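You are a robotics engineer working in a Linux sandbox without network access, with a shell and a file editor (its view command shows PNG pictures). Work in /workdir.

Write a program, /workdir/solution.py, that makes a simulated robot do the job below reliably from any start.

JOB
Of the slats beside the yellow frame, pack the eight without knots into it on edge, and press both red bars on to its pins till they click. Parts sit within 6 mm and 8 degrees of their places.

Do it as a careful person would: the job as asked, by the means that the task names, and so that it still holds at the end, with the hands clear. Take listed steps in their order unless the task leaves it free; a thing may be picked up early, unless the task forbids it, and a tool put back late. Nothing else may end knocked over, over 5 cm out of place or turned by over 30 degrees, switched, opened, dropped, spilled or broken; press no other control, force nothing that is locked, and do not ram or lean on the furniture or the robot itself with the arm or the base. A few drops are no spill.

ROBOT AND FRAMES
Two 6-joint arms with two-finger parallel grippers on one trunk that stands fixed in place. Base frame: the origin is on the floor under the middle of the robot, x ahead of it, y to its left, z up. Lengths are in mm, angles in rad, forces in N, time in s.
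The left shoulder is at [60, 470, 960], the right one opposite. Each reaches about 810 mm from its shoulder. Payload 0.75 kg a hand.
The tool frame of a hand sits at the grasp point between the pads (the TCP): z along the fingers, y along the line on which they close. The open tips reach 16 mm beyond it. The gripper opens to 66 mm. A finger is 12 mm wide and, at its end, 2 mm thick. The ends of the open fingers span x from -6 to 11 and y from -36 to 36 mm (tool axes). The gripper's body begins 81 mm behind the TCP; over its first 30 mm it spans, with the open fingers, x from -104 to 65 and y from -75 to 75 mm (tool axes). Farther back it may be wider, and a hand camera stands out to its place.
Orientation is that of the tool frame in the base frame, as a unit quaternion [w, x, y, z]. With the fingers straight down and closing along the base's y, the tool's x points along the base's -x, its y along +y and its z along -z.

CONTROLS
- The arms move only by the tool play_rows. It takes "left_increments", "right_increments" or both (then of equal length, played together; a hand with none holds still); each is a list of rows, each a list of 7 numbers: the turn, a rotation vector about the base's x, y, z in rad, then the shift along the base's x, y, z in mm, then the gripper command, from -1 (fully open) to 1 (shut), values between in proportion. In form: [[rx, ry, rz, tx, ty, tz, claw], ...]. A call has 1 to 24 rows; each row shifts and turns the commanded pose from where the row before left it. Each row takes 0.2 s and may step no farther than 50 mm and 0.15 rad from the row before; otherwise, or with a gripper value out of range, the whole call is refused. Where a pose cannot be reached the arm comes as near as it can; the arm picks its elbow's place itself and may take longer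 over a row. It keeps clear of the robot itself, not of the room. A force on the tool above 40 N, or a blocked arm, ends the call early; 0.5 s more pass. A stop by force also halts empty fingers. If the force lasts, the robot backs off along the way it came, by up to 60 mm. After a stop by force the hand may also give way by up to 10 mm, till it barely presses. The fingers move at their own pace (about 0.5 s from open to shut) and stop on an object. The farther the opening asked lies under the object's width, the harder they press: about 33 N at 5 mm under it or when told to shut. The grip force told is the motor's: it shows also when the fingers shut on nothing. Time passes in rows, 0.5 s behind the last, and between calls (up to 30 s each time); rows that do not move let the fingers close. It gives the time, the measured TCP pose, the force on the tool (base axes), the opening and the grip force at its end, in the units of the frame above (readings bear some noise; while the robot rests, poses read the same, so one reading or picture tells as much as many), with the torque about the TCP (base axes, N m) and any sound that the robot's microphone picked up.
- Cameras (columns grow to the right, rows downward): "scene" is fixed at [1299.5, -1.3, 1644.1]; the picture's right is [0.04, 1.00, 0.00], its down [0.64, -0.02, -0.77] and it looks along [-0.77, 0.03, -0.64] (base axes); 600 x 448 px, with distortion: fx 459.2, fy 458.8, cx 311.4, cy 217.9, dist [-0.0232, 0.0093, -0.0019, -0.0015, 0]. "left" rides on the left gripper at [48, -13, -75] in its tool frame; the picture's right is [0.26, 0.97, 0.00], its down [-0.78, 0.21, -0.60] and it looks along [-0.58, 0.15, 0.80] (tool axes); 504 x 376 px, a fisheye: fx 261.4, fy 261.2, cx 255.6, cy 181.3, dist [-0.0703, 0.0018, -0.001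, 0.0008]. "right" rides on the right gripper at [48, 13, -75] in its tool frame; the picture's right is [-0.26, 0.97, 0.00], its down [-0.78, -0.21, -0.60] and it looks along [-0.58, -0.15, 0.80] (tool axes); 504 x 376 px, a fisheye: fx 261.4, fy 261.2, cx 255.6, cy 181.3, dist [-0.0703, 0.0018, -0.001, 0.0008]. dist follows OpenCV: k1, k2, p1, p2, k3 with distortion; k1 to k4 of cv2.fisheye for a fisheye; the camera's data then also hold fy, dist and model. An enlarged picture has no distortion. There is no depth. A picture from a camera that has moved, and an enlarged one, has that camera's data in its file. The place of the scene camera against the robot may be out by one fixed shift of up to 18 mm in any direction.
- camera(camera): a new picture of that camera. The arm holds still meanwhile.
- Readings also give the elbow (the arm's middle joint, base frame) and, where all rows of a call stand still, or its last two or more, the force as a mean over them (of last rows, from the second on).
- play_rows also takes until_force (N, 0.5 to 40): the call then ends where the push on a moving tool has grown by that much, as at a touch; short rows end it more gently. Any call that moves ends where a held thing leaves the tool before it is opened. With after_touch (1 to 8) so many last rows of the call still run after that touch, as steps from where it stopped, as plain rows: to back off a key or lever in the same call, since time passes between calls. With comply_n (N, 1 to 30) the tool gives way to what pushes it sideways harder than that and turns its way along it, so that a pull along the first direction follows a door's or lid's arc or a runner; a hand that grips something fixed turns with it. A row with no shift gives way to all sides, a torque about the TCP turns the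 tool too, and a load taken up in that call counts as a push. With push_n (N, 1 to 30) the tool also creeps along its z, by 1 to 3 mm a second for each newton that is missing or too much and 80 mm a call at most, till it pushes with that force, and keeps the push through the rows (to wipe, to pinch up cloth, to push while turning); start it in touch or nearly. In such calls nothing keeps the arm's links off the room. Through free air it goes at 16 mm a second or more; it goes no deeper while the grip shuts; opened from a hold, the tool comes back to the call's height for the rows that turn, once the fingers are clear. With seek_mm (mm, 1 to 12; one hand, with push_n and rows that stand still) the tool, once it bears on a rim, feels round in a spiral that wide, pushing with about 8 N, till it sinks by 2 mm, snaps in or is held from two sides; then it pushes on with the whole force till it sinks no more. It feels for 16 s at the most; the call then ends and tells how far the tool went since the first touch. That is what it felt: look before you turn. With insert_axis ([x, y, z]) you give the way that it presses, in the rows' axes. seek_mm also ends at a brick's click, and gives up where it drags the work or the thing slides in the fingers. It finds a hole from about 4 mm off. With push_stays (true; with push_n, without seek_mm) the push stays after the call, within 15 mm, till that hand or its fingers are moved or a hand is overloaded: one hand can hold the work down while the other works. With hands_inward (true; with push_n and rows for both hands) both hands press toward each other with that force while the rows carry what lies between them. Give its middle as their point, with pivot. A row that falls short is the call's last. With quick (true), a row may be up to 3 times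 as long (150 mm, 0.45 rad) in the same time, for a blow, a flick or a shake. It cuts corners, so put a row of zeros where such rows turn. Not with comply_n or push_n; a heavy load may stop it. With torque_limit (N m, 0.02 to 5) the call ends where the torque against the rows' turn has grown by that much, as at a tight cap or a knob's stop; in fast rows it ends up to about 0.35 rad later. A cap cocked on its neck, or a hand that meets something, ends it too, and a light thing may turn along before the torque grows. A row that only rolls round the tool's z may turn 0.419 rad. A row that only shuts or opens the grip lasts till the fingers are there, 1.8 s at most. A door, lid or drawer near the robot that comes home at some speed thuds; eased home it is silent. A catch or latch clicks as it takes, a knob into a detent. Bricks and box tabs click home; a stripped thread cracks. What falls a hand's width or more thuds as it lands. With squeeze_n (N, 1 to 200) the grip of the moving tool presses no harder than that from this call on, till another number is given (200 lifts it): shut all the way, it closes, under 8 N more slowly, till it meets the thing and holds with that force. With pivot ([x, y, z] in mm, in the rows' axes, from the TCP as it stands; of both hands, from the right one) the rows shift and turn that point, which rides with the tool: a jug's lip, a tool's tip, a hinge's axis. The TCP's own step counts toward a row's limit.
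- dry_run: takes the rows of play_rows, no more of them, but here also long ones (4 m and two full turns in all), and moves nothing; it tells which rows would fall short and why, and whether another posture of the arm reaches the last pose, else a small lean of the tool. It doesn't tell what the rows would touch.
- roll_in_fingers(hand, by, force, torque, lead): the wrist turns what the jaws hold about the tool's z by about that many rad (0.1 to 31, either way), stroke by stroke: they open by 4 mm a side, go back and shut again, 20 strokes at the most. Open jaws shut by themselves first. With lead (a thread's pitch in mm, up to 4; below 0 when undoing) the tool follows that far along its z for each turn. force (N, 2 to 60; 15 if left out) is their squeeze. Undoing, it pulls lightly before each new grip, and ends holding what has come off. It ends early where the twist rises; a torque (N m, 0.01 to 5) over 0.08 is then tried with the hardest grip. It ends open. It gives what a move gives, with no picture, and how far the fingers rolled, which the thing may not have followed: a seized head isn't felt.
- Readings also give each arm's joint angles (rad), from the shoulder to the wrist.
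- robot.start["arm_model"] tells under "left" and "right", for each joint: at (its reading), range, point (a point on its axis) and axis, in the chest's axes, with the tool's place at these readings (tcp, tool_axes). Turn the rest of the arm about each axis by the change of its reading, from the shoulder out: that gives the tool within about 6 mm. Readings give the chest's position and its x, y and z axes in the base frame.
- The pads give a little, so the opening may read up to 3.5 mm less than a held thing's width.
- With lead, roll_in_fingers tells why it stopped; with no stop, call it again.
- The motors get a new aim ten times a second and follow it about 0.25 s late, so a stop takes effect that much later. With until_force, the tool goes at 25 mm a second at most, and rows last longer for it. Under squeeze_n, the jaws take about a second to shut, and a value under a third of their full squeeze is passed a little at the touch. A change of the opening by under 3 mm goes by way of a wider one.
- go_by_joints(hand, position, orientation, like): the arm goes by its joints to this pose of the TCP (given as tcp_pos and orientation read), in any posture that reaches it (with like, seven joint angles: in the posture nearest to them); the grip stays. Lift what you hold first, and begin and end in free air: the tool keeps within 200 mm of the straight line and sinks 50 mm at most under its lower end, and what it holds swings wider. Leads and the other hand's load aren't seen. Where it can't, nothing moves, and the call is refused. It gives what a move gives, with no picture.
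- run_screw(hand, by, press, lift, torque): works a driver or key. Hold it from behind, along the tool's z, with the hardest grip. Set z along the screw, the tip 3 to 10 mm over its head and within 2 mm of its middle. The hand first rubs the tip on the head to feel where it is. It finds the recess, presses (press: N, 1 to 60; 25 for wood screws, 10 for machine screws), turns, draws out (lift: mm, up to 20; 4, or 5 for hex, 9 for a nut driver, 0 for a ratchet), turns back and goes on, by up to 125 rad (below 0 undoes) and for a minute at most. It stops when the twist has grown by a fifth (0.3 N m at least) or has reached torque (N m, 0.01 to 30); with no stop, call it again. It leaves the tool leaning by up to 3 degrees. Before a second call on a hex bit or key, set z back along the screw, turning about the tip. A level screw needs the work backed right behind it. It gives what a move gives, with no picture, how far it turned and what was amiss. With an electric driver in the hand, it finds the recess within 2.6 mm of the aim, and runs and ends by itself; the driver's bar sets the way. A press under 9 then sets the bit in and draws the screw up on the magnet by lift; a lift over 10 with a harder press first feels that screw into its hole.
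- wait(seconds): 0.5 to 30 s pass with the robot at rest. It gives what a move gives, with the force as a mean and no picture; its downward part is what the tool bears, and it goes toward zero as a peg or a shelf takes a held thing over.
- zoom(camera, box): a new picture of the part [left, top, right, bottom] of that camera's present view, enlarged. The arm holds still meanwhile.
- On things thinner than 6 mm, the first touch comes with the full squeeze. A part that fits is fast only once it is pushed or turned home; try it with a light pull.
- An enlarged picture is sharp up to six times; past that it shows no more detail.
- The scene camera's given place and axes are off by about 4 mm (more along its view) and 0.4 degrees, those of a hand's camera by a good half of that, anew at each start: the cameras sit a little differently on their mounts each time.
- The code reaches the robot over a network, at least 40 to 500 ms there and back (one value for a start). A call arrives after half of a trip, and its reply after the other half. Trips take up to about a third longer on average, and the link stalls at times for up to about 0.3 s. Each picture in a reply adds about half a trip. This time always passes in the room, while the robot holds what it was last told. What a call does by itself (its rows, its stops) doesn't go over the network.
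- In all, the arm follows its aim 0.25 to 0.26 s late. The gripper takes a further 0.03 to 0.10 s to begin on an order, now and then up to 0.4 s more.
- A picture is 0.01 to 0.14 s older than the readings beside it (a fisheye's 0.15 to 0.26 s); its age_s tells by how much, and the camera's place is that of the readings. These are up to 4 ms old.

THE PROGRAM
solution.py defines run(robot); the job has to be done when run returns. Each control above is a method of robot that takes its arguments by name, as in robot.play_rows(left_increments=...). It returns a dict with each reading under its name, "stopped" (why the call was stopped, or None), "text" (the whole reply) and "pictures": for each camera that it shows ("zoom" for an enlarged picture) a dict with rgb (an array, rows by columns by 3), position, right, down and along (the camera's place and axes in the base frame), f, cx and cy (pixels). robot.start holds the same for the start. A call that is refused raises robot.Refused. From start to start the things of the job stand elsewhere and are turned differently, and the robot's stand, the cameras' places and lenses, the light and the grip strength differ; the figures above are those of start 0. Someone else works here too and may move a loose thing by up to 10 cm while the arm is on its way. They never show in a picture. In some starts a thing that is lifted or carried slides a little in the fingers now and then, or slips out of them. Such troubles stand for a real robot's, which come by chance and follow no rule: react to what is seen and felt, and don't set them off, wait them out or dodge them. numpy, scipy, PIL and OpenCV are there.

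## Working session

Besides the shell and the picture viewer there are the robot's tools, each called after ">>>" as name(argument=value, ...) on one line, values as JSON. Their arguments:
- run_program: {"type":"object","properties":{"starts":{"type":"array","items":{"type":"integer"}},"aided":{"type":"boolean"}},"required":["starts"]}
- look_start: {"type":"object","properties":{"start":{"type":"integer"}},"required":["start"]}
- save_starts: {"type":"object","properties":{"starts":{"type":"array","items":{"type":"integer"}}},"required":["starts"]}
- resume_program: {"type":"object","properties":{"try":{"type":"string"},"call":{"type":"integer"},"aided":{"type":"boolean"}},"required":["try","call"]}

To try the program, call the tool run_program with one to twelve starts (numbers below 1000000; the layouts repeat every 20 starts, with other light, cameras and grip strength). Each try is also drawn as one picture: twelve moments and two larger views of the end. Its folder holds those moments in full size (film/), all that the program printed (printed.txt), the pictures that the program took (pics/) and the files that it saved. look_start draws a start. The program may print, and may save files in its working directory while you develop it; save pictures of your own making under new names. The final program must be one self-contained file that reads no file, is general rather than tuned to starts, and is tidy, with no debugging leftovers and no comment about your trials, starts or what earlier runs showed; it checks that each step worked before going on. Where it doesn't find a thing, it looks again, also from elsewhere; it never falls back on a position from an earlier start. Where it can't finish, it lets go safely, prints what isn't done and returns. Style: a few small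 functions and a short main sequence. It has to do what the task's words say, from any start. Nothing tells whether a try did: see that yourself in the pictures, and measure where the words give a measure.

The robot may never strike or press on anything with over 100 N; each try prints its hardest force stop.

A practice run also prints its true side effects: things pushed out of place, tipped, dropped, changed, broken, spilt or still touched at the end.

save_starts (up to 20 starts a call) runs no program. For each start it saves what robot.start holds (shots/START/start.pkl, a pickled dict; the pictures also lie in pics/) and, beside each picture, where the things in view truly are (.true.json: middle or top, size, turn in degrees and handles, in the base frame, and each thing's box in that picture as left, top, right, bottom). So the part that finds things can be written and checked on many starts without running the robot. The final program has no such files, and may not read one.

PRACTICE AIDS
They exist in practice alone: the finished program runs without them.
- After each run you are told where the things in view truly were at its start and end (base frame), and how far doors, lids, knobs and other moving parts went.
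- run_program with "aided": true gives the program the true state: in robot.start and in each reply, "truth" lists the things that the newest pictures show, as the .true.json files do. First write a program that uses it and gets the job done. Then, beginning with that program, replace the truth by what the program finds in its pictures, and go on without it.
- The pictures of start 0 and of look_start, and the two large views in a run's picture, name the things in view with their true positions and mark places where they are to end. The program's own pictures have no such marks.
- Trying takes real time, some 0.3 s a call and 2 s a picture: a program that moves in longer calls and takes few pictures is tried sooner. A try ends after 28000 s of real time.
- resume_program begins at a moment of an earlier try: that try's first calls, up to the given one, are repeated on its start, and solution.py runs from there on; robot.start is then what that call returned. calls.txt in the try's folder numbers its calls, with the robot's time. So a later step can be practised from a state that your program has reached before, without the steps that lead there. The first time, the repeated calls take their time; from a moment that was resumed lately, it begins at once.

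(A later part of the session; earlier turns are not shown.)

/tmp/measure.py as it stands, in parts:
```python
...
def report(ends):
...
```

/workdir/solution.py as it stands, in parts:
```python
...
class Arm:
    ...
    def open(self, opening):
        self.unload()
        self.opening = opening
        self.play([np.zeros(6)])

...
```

>>> run_program(starts=[272,273,274,275,276,277,278,279], aided=false)

```text
start 272: the program ran to its end; ended at 1302 s after 717 calls; force stops 0; side effects: none; picture: runs/037_start272/film.png
truly, at the start (base frame, mm): pack frame middle [458.0, -12.0, 840.0], turned 91.0 degrees; clean short slat middle [426.0, 122.0, 807.0], turned 6.0 degrees; clean short slat middle [453.0, 213.0, 807.0], turned -3.0 degrees; clean short slat middle [388.0, 383.0, 807.0], turned 2.0 degrees; clean short slat middle [410.0, 462.0, 807.0], turned -5.0 degrees; clean short slat middle [381.0, -155.0, 807.0], turned -1.0 degrees; clean short slat middle [405.0, -304.0, 807.0], turned -3.0 degrees; clean short slat middle [397.0, -393.0, 807.0], turned 7.0 degrees; clean short slat middle [390.0, -490.0, 807.0], turned -1.0 degrees; keeper bar middle [459.0, 555.0, 808.0], turned -18.0 degrees; keeper bar middle [336.0, -609.0, 808.0], turned -58.0 degrees; knotty short slat middle [403.0, -230.0, 807.0], turned 1.0 degrees; knotty short slat middle [403.0, 292.0, 807.0], turned 0.0 degrees; meter on key middle [578.0, -270.0, 825.0], slid to -0.0 (shut 0.0, open 2.0); rubber stamp middle [580.0, -360.0, 839.0], turned -82.0 degrees
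truly, at the end (base frame, mm): pack frame middle [396.0, -86.0, 840.0], turned 87.0 degrees; clean short slat middle [397.0, -61.0, 841.0], turned -3.0 degrees; clean short slat middle [396.0, -91.0, 841.0], turned -3.0 degrees; clean short slat middle [394.0, -121.0, 841.0], turned -3.0 degrees; clean short slat middle [394.0, -138.0, 841.0], turned -2.0 degrees; clean short slat middle [398.0, -31.0, 841.0], turned -3.0 degrees; clean short slat middle [399.0, -46.0, 841.0], turned -3.0 degrees; clean short slat middle [397.0, -76.0, 841.0], turned -3.0 degrees; clean short slat middle [396.0, -106.0, 841.0], turned -3.0 degrees; keeper bar middle [328.0, -83.0, 875.0], turned -93.0 degrees; keeper bar middle [464.0, -89.0, 875.0], turned -92.0 degrees; knotty short slat middle [403.0, 292.0, 807.0], turned 0.0 degrees; knotty short slat middle [403.0, -230.0, 807.0], turned 1.0 degrees; rubber stamp middle [580.0, -360.0, 839.0], turned -82.0 degrees; meter on key middle [578.0, -270.0, 825.0], slid to -0.0 (shut 0.0, open 2.0); ink pad middle [620.0, -470.0, 808.0], turned -90.0 degrees
truly, parts that move: meter on key slides from 0 (shut) to 2 (open) mm: -0 at the start, -0 to -0 on the way, -0 at the end

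start 273: the program ran to its end; ended at 1403 s after 782 calls; force stops 0; side effects: none; picture: runs/037_start273/film.png
truly, at the start (base frame, mm): pack frame middle [543.0, 0.0, 840.0], turned -89.0 degrees; clean short slat middle [486.0, 124.0, 807.0], turned -1.0 degrees; clean short slat middle [521.0, 211.0, 807.0], turned 5.0 degrees; clean short slat middle [497.0, 375.0, 807.0], turned -3.0 degrees; clean short slat middle [490.0, 461.0, 807.0], turned 1.0 degrees; clean short slat middle [496.0, -144.0, 807.0], turned -8.0 degrees; clean short slat middle [520.0, -314.0, 807.0], turned -1.0 degrees; clean short slat middle [507.0, -389.0, 807.0], turned -4.0 degrees; clean short slat middle [516.0, -480.0, 807.0], turned -2.0 degrees; keeper bar middle [461.0, 572.0, 808.0], turned 21.0 degrees; keeper bar middle [499.0, -558.0, 808.0], turned 164.0 degrees; knotty short slat middle [503.0, -230.0, 807.0], turned 1.0 degrees
truly, at the end (base frame, mm): pack frame middle [479.0, -91.0, 840.0], turned -92.0 degrees; clean short slat middle [479.0, -66.0, 841.0], turned -2.0 degrees; clean short slat middle [477.0, -96.0, 841.0], turned -2.0 degrees; clean short slat middle [479.0, -126.0, 841.0], turned -2.0 degrees; clean short slat middle [478.0, -144.0, 841.0], turned -2.0 degrees; clean short slat middle [480.0, -36.0, 841.0], turned 178.0 degrees; clean short slat middle [480.0, -52.0, 841.0], turned 178.0 degrees; clean short slat middle [477.0, -81.0, 841.0], turned 178.0 degrees; clean short slat middle [478.0, -111.0, 841.0], turned -2.0 degrees; keeper bar middle [411.0, -89.0, 875.0], turned 88.0 degrees; keeper bar middle [547.0, -93.0, 875.0], turned 88.0 degrees; knotty short slat middle [503.0, 292.0, 807.0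], turned 0.0 degrees; knotty short slat middle [503.0, -230.0, 807.0], turned 1.0 degrees
truly, parts that move: meter on key slides from 0 (shut) to 2 (open) mm: -0 at the start, -0 to -0 on the way, -0 at the end
A step failed: a part slipped out of the right hand.

start 274: the program ran to its end; ended at 1558 s after 742 calls; force stops 0; side effects: none; picture: runs/037_start274/film.png
truly, at the start (base frame, mm): pack frame middle [553.0, 90.0, 840.0], turned -92.0 degrees; clean short slat middle [590.0, 228.0, 807.0], turned -8.0 degrees; clean short slat middle [516.0, 320.0, 807.0], turned -2.0 degrees; clean short slat middle [518.0, 478.0, 807.0], turned 0.0 degrees; clean short slat middle [525.0, 549.0, 807.0], turned -2.0 degrees; clean short slat middle [490.0, -55.0, 807.0], turned -4.0 degrees; clean short slat middle [509.0, -214.0, 807.0], turned -6.0 degrees; clean short slat middle [504.0, -301.0, 807.0], turned -3.0 degrees; clean short slat middle [514.0, -377.0, 807.0], turned 0.0 degrees; keeper bar middle [459.0, 650.0, 808.0], turned -13.0 degrees; keeper bar middle [501.0, -518.0, 808.0], turned 147.0 degrees; knotty short slat middle [503.0, -130.0, 807.0], turned 1.0 degrees; knotty short slat middle [504.0, 392.0, 807.0], turned 0.0 degrees; rubber stamp middle [680.0, -260.0, 839.0], turned -82.0 degrees; moisture meter middle [710.0, -170.0, 813.0], turned -90.0 degrees
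truly, at the end (base frame, mm): pack frame middle [508.0, 162.0, 840.0], turned -85.0 degrees; clean short slat middle [514.0, 108.0, 841.0], turned -175.0 degrees; clean short slat middle [512.0, 123.0, 841.0], turned -175.0 degrees; clean short slat middle [511.0, 153.0, 841.0], turned 5.0 degrees; clean short slat middle [509.0, 168.0, 841.0], turned -175.0 degrees; clean short slat middle [511.0, 138.0, 841.0], turned 5.0 degrees; clean short slat middle [507.0, 183.0, 841.0], turned 5.0 degrees; clean short slat middle [505.0, 198.0, 841.0], turned 5.0 degrees; clean short slat middle [503.0, 213.0, 841.0], turned 5.0 degrees; keeper bar middle [576.0, 168.0, 875.0], turned -86.0 degrees; keeper bar middle [440.0, 157.0, 875.0], turned -85.0 degrees; knotty short slat middle [504.0, 392.0, 807.0], turned 0.0 degrees; knotty short slat middle [503.0, -130.0, 807.0], turned 1.0 degrees
truly, parts that move: meter on key slides from 0 (shut) to 2 (open) mm: -0 at the start, -0 to -0 on the way, -0 at the end
A step failed: a part is not where it was expected.

start 275: the program ran to its end; ended at 1422 s after 761 calls; force stops 0; side effects: none; picture: runs/037_start275/film.png
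truly, at the start (base frame, mm): pack frame middle [447.0, 38.0, 840.0], turned -88.0 degrees; clean short slat middle [490.0, 179.0, 807.0], turned -6.0 degrees; clean short slat middle [512.0, 265.0, 807.0], turned 4.0 degrees; clean short slat middle [487.0, 429.0, 807.0], turned -4.0 degrees; clean short slat middle [471.0, 515.0, 807.0], turned 3.0 degrees; clean short slat middle [474.0, -106.0, 807.0], turned 4.0 degrees; clean short slat middle [430.0, -266.0, 807.0], turned -5.0 degrees; clean short slat middle [427.0, -346.0, 807.0], turned -1.0 degrees; clean short slat middle [454.0, -433.0, 807.0], turned -6.0 degrees; keeper bar middle [451.0, 611.0, 808.0], turned 8.0 degrees; keeper bar middle [434.0, -546.0, 808.0], turned 28.0 degrees; knotty short slat middle [453.0, -180.0, 807.0], turned 1.0 degrees; knotty short slat middle [453.0, 342.0, 807.0], turned 0.0 degrees; meter on key middle [628.0, -220.0, 825.0], slid to -0.0 (shut 0.0, open 2.0); rubber stamp middle [630.0, -310.0, 839.0], turned -82.0 degrees; moisture meter middle [660.0, -220.0, 813.0], turned -90.0 degrees
truly, at the end (base frame, mm): pack frame middle [447.0, 36.0, 840.0], turned -88.0 degrees; clean short slat middle [450.0, -18.0, 841.0], turned 2.0 degrees; clean short slat middle [449.0, 11.0, 841.0], turned 2.0 degrees; clean short slat middle [450.0, 42.0, 841.0], turned 2.0 degrees; clean short slat middle [448.0, 72.0, 841.0], turned 2.0 degrees; clean short slat middle [447.0, -4.0, 841.0], turned -178.0 degrees; clean short slat middle [449.0, 27.0, 841.0], turned 2.0 degrees; clean short slat middle [449.0, 57.0, 841.0], turned 2.0 degrees; clean short slat middle [446.0, 90.0, 841.0], turned 3.0 degrees; keeper bar middle [515.0, 39.0, 875.0], turned 92.0 degrees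; keeper bar middle [379.0, 33.0, 875.0], turned -88.0 degrees; knotty short slat middle [453.0, 342.0, 807.0], turned 0.0 degrees; knotty short slat middle [453.0, -180.0, 807.0], turned 1.0 degrees; rubber stamp middle [630.0, -310.0, 839.0], turned -82.0 degrees
truly, parts that move: meter on key slides from 0 (shut) to 2 (open) mm: -0 at the start, -0 to -0 on the way, -0 at the end; gauge plunger slides from 0 (shut) to 40 (open) mm: -0 at the start, -0 to -0 on the way, -0 at the end

start 276: the program ran to its end; ended at 1383 s after 764 calls; force stops 0; side effects: none; picture: runs/037_start276/film.png
truly, at the start (base frame, mm): pack frame middle [546.0, -60.0, 840.0], turned -96.0 degrees; clean short slat middle [584.0, 78.0, 807.0], turned -2.0 degrees; clean short slat middle [535.0, 173.0, 807.0], turned -2.0 degrees; clean short slat middle [488.0, 336.0, 807.0], turned 0.0 degrees; clean short slat middle [518.0, 418.0, 807.0], turned 1.0 degrees; clean short slat middle [486.0, -211.0, 807.0], turned -1.0 degrees; clean short slat middle [479.0, -356.0, 807.0], turned 0.0 degrees; clean short slat middle [486.0, -431.0, 807.0], turned 1.0 degrees; clean short slat middle [502.0, -507.0, 807.0], turned -4.0 degrees; keeper bar middle [501.0, 490.0, 808.0], turned 2.0 degrees; keeper bar middle [500.0, -627.0, 808.0], turned 50.0 degrees; knotty short slat middle [503.0, -280.0, 807.0], turned 1.0 degrees; knotty short slat middle [503.0, 242.0, 807.0], turned 0.0 degrees; meter on key middle [678.0, -320.0, 825.0], slid to -0.0 (shut 0.0, open 2.0)
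truly, at the end (base frame, mm): pack frame middle [483.0, -131.0, 840.0], turned -99.0 degrees; clean short slat middle [488.0, -107.0, 841.0], turned -9.0 degrees; clean short slat middle [482.0, -137.0, 841.0], turned -9.0 degrees; clean short slat middle [478.0, -166.0, 841.0], turned -9.0 degrees; clean short slat middle [476.0, -182.0, 841.0], turned -9.0 degrees; clean short slat middle [493.0, -78.0, 841.0], turned 171.0 degrees; clean short slat middle [488.0, -92.0, 841.0], turned -9.0 degrees; clean short slat middle [483.0, -122.0, 841.0], turned -9.0 degrees; clean short slat middle [481.0, -152.0, 841.0], turned -9.0 degrees; keeper bar middle [416.0, -120.0, 875.0], turned 81.0 degrees; keeper bar middle [550.0, -142.0, 875.0], turned 81.0 degrees; knotty short slat middle [503.0, -280.0, 807.0], turned 1.0 degrees; knotty short slat middle [503.0, 242.0, 807.0], turned 0.0 degrees
truly, parts that move: meter on key slides from 0 (shut) to 2 (open) mm: -0 at the start, -0 to -0 on the way, -0 at the end

start 277: the program ran to its end; ended at 1575 s after 734 calls; force stops 0; side effects: none; picture: runs/037_start277/film.png
truly, at the start (base frame, mm): pack frame middle [514.0, 26.0, 840.0], turned 88.0 degrees; clean short slat middle [447.0, 184.0, 807.0], turned 0.0 degrees; clean short slat middle [414.0, 273.0, 807.0], turned 1.0 degrees; clean short slat middle [394.0, 410.0, 807.0], turned 0.0 degrees; clean short slat middle [404.0, 495.0, 807.0], turned -1.0 degrees; clean short slat middle [385.0, -104.0, 807.0], turned 4.0 degrees; clean short slat middle [385.0, -256.0, 807.0], turned 3.0 degrees; clean short slat middle [377.0, -334.0, 807.0], turned 0.0 degrees; clean short slat middle [387.0, -421.0, 807.0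], turned -8.0 degrees; keeper bar middle [362.0, 584.0, 808.0], turned -14.0 degrees; keeper bar middle [375.0, -549.0, 808.0], turned -139.0 degrees; knotty short slat middle [403.0, -180.0, 807.0], turned 1.0 degrees; knotty short slat middle [403.0, 342.0, 807.0], turned 0.0 degrees; meter on key middle [578.0, -220.0, 825.0], slid to -0.0 (shut 0.0, open 2.0); rubber stamp middle [580.0, -310.0, 839.0], turned -82.0 degrees; moisture meter middle [610.0, -220.0, 813.0], turned -90.0 degrees
truly, at the end (base frame, mm): pack frame middle [431.0, 140.0, 840.0], turned 92.0 degrees; clean short slat middle [434.0, 86.0, 841.0], turned 2.0 degrees; clean short slat middle [434.0, 101.0, 841.0], turned -178.0 degrees; clean short slat middle [432.0, 116.0, 841.0], turned -178.0 degrees; clean short slat middle [431.0, 146.0, 841.0], turned -178.0 degrees; clean short slat middle [433.0, 131.0, 841.0], turned 2.0 degrees; clean short slat middle [432.0, 161.0, 841.0], turned 2.0 degrees; clean short slat middle [429.0, 176.0, 841.0], turned 2.0 degrees; clean short slat middle [428.0, 192.0, 841.0], turned 2.0 degrees; keeper bar middle [499.0, 143.0, 875.0], turned 92.0 degrees; keeper bar middle [363.0, 138.0, 875.0], turned 92.0 degrees; knotty short slat middle [403.0, 342.0, 807.0], turned 0.0 degrees; knotty short slat middle [403.0, -180.0, 807.0], turned 1.0 degrees; wood crumb middle [584.0, 412.0, 802.0], turned -68.0 degrees; rubber stamp middle [580.0, -310.0, 839.0], turned -82.0 degrees; wood crumb middle [604.0, 356.0, 802.0], turned 63.0 degrees
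truly, parts that move: meter on key slides from 0 (shut) to 2 (open) mm: -0 at the start, -0 to -0 on the way, -0 at the end
A step failed: a part slipped out of the left hand.

start 278: the program ran to its end; ended at 1381 s after 750 calls; force stops 0; side effects: none; picture: runs/037_start278/film.png
truly, at the start (base frame, mm): pack frame middle [448.0, 99.0, 840.0], turned -89.0 degrees; clean short slat middle [503.0, 237.0, 807.0], turned 1.0 degrees; clean short slat middle [551.0, 316.0, 807.0], turned 176.0 degrees; clean short slat middle [430.0, 474.0, 807.0], turned 2.0 degrees; clean short slat middle [447.0, 548.0, 807.0], turned -1.0 degrees; clean short slat middle [510.0, -41.0, 807.0], turned -10.0 degrees; clean short slat middle [443.0, -202.0, 807.0], turned -3.0 degrees; clean short slat middle [433.0, -305.0, 807.0], turned 3.0 degrees; clean short slat middle [437.0, -419.0, 807.0], turned 5.0 degrees; keeper bar middle [517.0, 681.0, 808.0], turned -171.0 degrees; keeper bar middle [404.0, -534.0, 808.0], turned 25.0 degrees; knotty short slat middle [453.0, -130.0, 807.0], turned 1.0 degrees; meter on key middle [628.0, -170.0, 825.0], slid to -0.0 (shut 0.0, open 2.0); knotty short slat middle [453.0, 392.0, 807.0], turned 0.0 degrees; rubber stamp middle [630.0, -260.0, 839.0], turned -82.0 degrees; moisture meter middle [660.0, -170.0, 813.0], turned -90.0 degrees
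truly, at the end (base frame, mm): pack frame middle [448.0, 99.0, 840.0], turned -89.0 degrees; clean short slat middle [449.0, 45.0, 841.0], turned -179.0 degrees; clean short slat middle [448.0, 75.0, 841.0], turned 1.0 degrees; clean short slat middle [448.0, 105.0, 841.0], turned 1.0 degrees; clean short slat middle [444.0, 120.0, 841.0], turned 1.0 degrees; clean short slat middle [448.0, 60.0, 841.0], turned 1.0 degrees; clean short slat middle [448.0, 90.0, 841.0], turned 1.0 degrees; clean short slat middle [446.0, 135.0, 841.0], turned 1.0 degrees; clean short slat middle [447.0, 152.0, 841.0], turned 1.0 degrees; keeper bar middle [516.0, 101.0, 875.0], turned 91.0 degrees; keeper bar middle [380.0, 98.0, 875.0], turned -89.0 degrees; knotty short slat middle [453.0, 392.0, 807.0], turned 0.0 degrees; knotty short slat middle [453.0, -130.0, 807.0], turned 1.0 degrees
truly, parts that move: meter on key slides from 0 (shut) to 2 (open) mm: -0 at the start, -0 to -0 on the way, -0 at the end
A step failed: a part slipped out of the left hand.

start 279: the program ran to its end; ended at 1739 s after 785 calls; force stops 0; side effects: none; picture: runs/037_start279/film.png
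truly, at the start (base frame, mm): pack frame middle [517.0, 90.0, 840.0], turned -91.0 degrees; clean short slat middle [490.0, 220.0, 807.0], turned -5.0 degrees; clean short slat middle [586.0, 315.0, 807.0], turned -3.0 degrees; clean short slat middle [484.0, 474.0, 807.0], turned -5.0 degrees; clean short slat middle [477.0, 571.0, 807.0], turned 1.0 degrees; clean short slat middle [490.0, -47.0, 807.0], turned 1.0 degrees; clean short slat middle [486.0, -222.0, 807.0], turned -1.0 degrees; clean short slat middle [500.0, -297.0, 807.0], turned 3.0 degrees; clean short slat middle [502.0, -376.0, 807.0], turned 0.0 degrees; keeper bar middle [526.0, 644.0, 808.0], turned -169.0 degrees; keeper bar middle [524.0, -469.0, 808.0], turned -30.0 degrees; knotty short slat middle [503.0, -130.0, 807.0], turned 1.0 degrees; meter on key middle [678.0, -170.0, 825.0], slid to -0.0 (shut 0.0, open 2.0); rubber stamp middle [680.0, -260.0, 839.0], turned -82.0 degrees; moisture meter middle [710.0, -170.0, 813.0], turned -90.0 degrees
truly, at the end (base frame, mm): pack frame middle [486.0, 157.0, 840.0], turned -89.0 degrees; clean short slat middle [488.0, 102.0, 841.0], turned -179.0 degrees; clean short slat middle [486.0, 117.0, 841.0], turned -179.0 degrees; clean short slat middle [487.0, 147.0, 841.0], turned 1.0 degrees; clean short slat middle [486.0, 162.0, 841.0], turned 1.0 degrees; clean short slat middle [486.0, 132.0, 841.0], turned 1.0 degrees; clean short slat middle [489.0, 177.0, 841.0], turned 1.0 degrees; clean short slat middle [486.0, 192.0, 841.0], turned 1.0 degrees; clean short slat middle [485.0, 208.0, 841.0], turned 1.0 degrees; keeper bar middle [554.0, 158.0, 875.0], turned 91.0 degrees; keeper bar middle [418.0, 156.0, 875.0], turned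 91.0 degrees; knotty short slat middle [503.0, 392.0, 807.0], turned 0.0 degrees; knotty short slat middle [503.0, -130.0, 807.0], turned 1.0 degrees
truly, parts that move: meter on key slides from 0 (shut) to 2 (open) mm: -0 at the start, -0 to -0 on the way, -0 at the end
A step failed: a part slipped out of the right hand.
```

```bash
cd /tmp && python -c "
from measure import report
report({
272: ((396,-86,87),[(397,-61,-3),(396,-91,-3),(394,-121,-3),(394,-138,-2),(398,-31,-3),(399,-46,-3),(397,-76,-3),(396,-106,-3)],[(328,-83,-93),(464,-89,-92)]),
273: ((479,-91,-92),[(479,-66,-2),(477,-96,-2),(479,-126,-2),(478,-144,-2),(480,-36,178),(480,-52,178),(477,-81,178),(478,-111,-2)],[(411,-89,88),(547,-93,88)]),
274: ((508,162,-85),[(514,108,-175),(512,123,-175),(511,153,5),(509,168,-175),(511,138,5),(507,183,5),(505,198,5),(503,213,5)],[(576,168,-86),(440,157,-85)]),
275: ((447,36,-88),[(450,-18,2),(449,11,2),(450,42,2),(448,72,2),(447,-4,-178),(449,27,2),(449,57,2),(446,90,3)],[(515,39,92),(379,33,-88)]),
276: ((483,-131,-99),[(488,-107,-9),(482,-137,-9),(478,-166,-9),(476,-182,-9),(493,-78,171),(488,-92,-9),(483,-122,-9),(481,-152,-9)],[(416,-120,81),(550,-142,81)]),
277: ((431,140,92),[(434,86,2),(434,101,-178),(432,116,-178),(431,146,-178),(433,131,2),(432,161,2),(429,176,2),(428,192,2)],[(499,143,92),(363,138,92)]),
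278: ((448,99,-89),[(449,45,-179),(448,75,1),(448,105,1),(444,120,1),(448,60,1),(448,90,1),(446,135,1),(447,152,1)],[(516,101,91),(380,98,-89)]),
279: ((486,157,-89),[(488,102,-179),(486,117,-179),(487,147,1),(486,162,1),(486,132,1),(489,177,1),(486,192,1),(485,208,1)],[(554,158,91),(418,156,91)]),
})"
cd /workdir && cmp solution.py runs/037_start279/solution.py && echo same file
grep -c "slipped" runs/03[67]_start*/printed.txt | grep -v ":0"; echo; grep -c "not where" runs/03[67]_start*/printed.txt | grep -v ":0"
python - <<'EOF'
from PIL import Image, ImageDraw
import glob
dirs = sorted(glob.glob('/workdir/runs/03[67]_start*'))
sheet = Image.new('RGB', (5*390, 4*292))
for i, d in enumerate(dirs):
    im = Image.open(sorted(glob.glob(d + '/film/*.png'))[-1]).convert('RGB').resize((390, 292))
    ImageDraw.Draw(im).text((4, 4), d[-3:], fill='yellow')
    sheet.paste(im, (i % 5 * 390, i // 5 * 292))
sheet.save('/tmp/ends_260_279.png')
EOF
```

```text
272 slats 3.1 mm 1 deg; bars 0.6 mm 1 deg
273 slats 3.4 mm 0 deg; bars 0.4 mm 0 deg
274 slats 2.7 mm 0 deg; bars 1.0 mm 1 deg
275 slats 3.6 mm 1 deg; bars 0.6 mm 0 deg
276 slats 2.8 mm 0 deg; bars 0.4 mm 0 deg
277 slats 2.6 mm 0 deg; bars 0.6 mm 0 deg
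278 slats 4.1 mm 0 deg; bars 0.8 mm 0 deg
279 slats 4.4 mm 0 deg; bars 0.2 mm 0 deg
same file
runs/036_start271/printed.txt:2
runs/037_start273/printed.txt:1
runs/037_start277/printed.txt:1
runs/037_start278/printed.txt:1
runs/037_start279/printed.txt:1

runs/036_start260/printed.txt:1
runs/036_start264/printed.txt:1
runs/036_start266/printed.txt:1
runs/036_start268/printed.txt:1
runs/036_start271/printed.txt:1
runs/037_start274/printed.txt:1
```

View /tmp/ends_260_279.png

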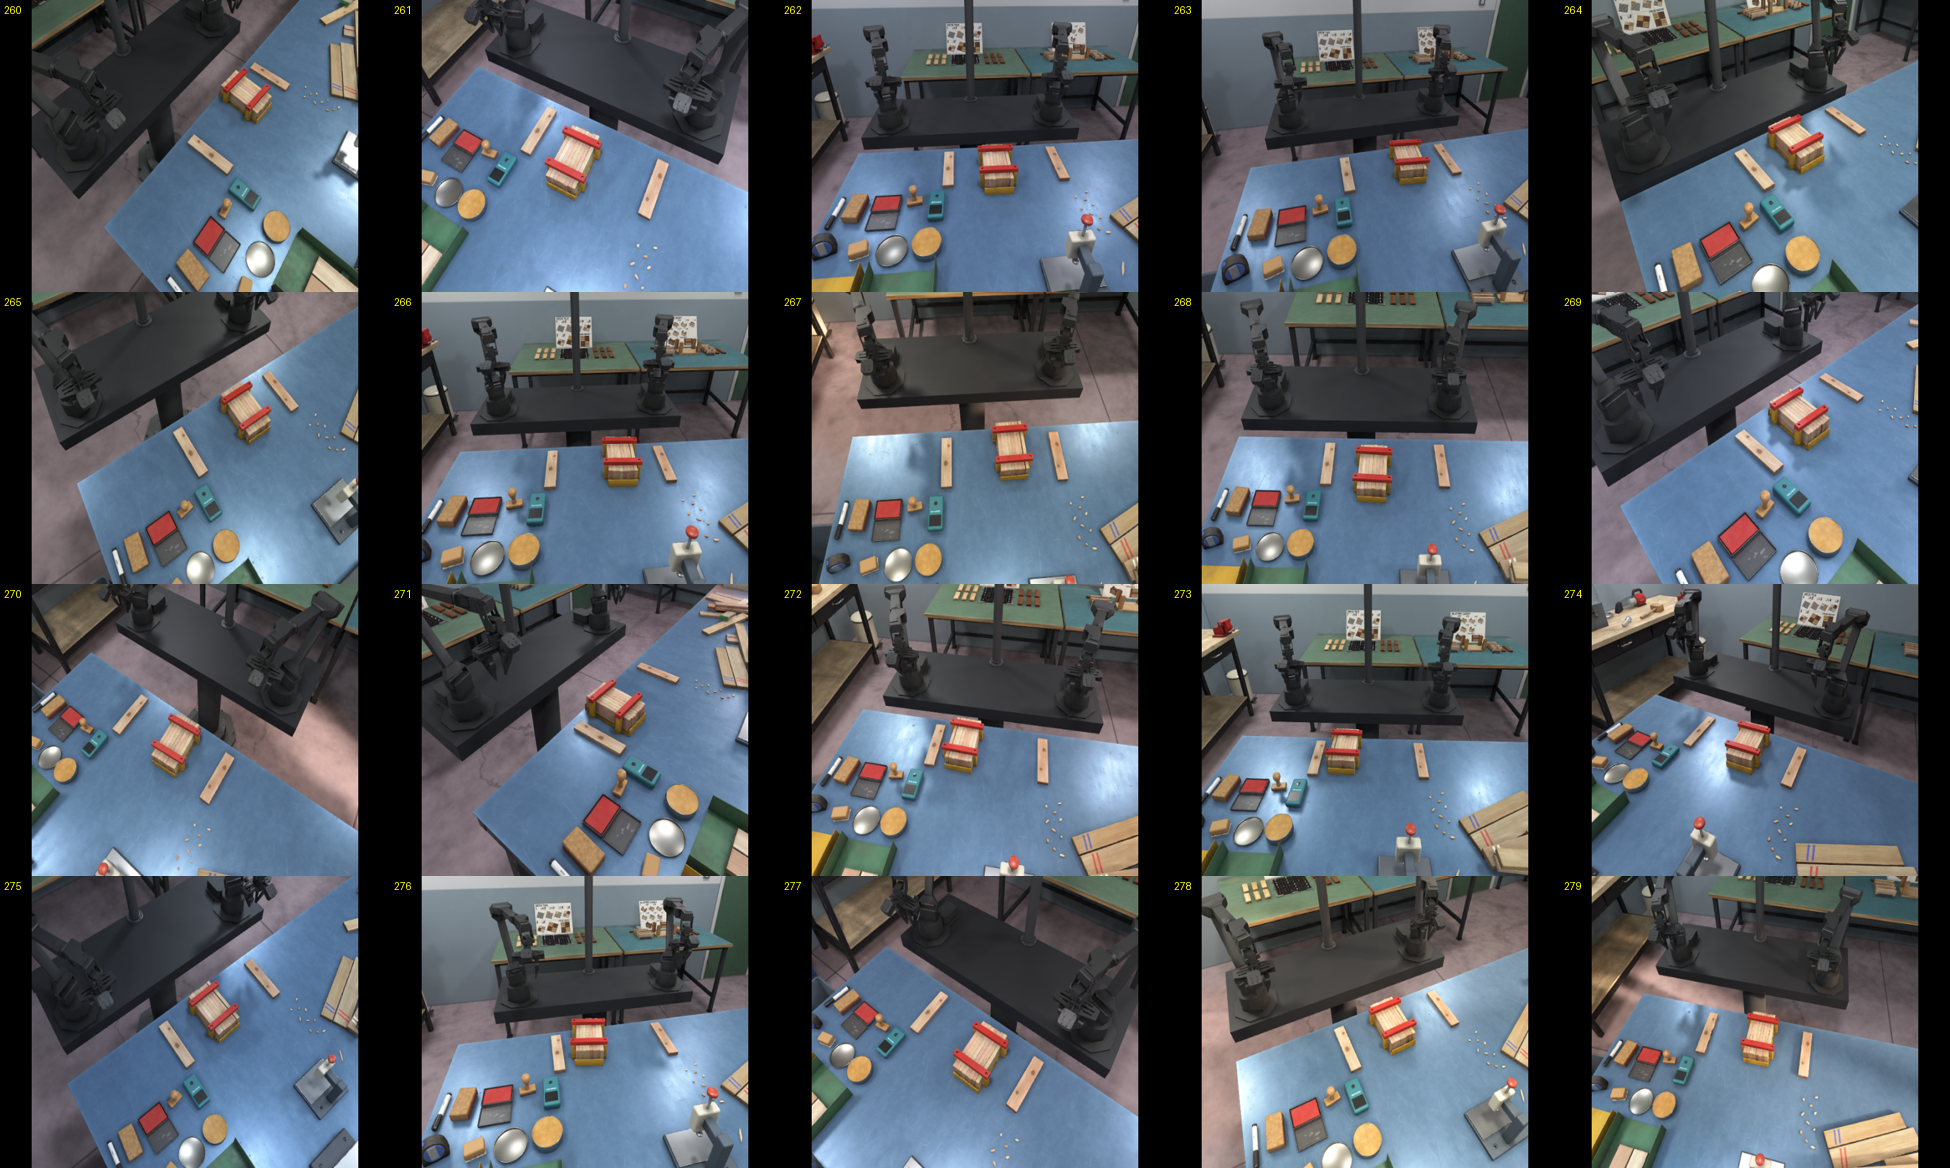

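```bash
cd /workdir && for d in runs/03[67]_start*; do cmp -s solution.py $d/solution.py && echo same || echo "DIFFERS $d"; done | sort | uniq -c && python -m py_compile solution.py && echo compiles; echo "debug/file leftovers: $(grep -cE 'truth|pickle|imwrite|np\.(save|load)|[^.a-z_]open\(["'"'"']' solution.py)"; echo "'Not done' lines: $(cat runs/03[67]_start*/printed.txt | grep -c 'Not done')"
```

```text
     20 same
compiles
debug/file leftovers: 0
'Not done' lines: 0
```

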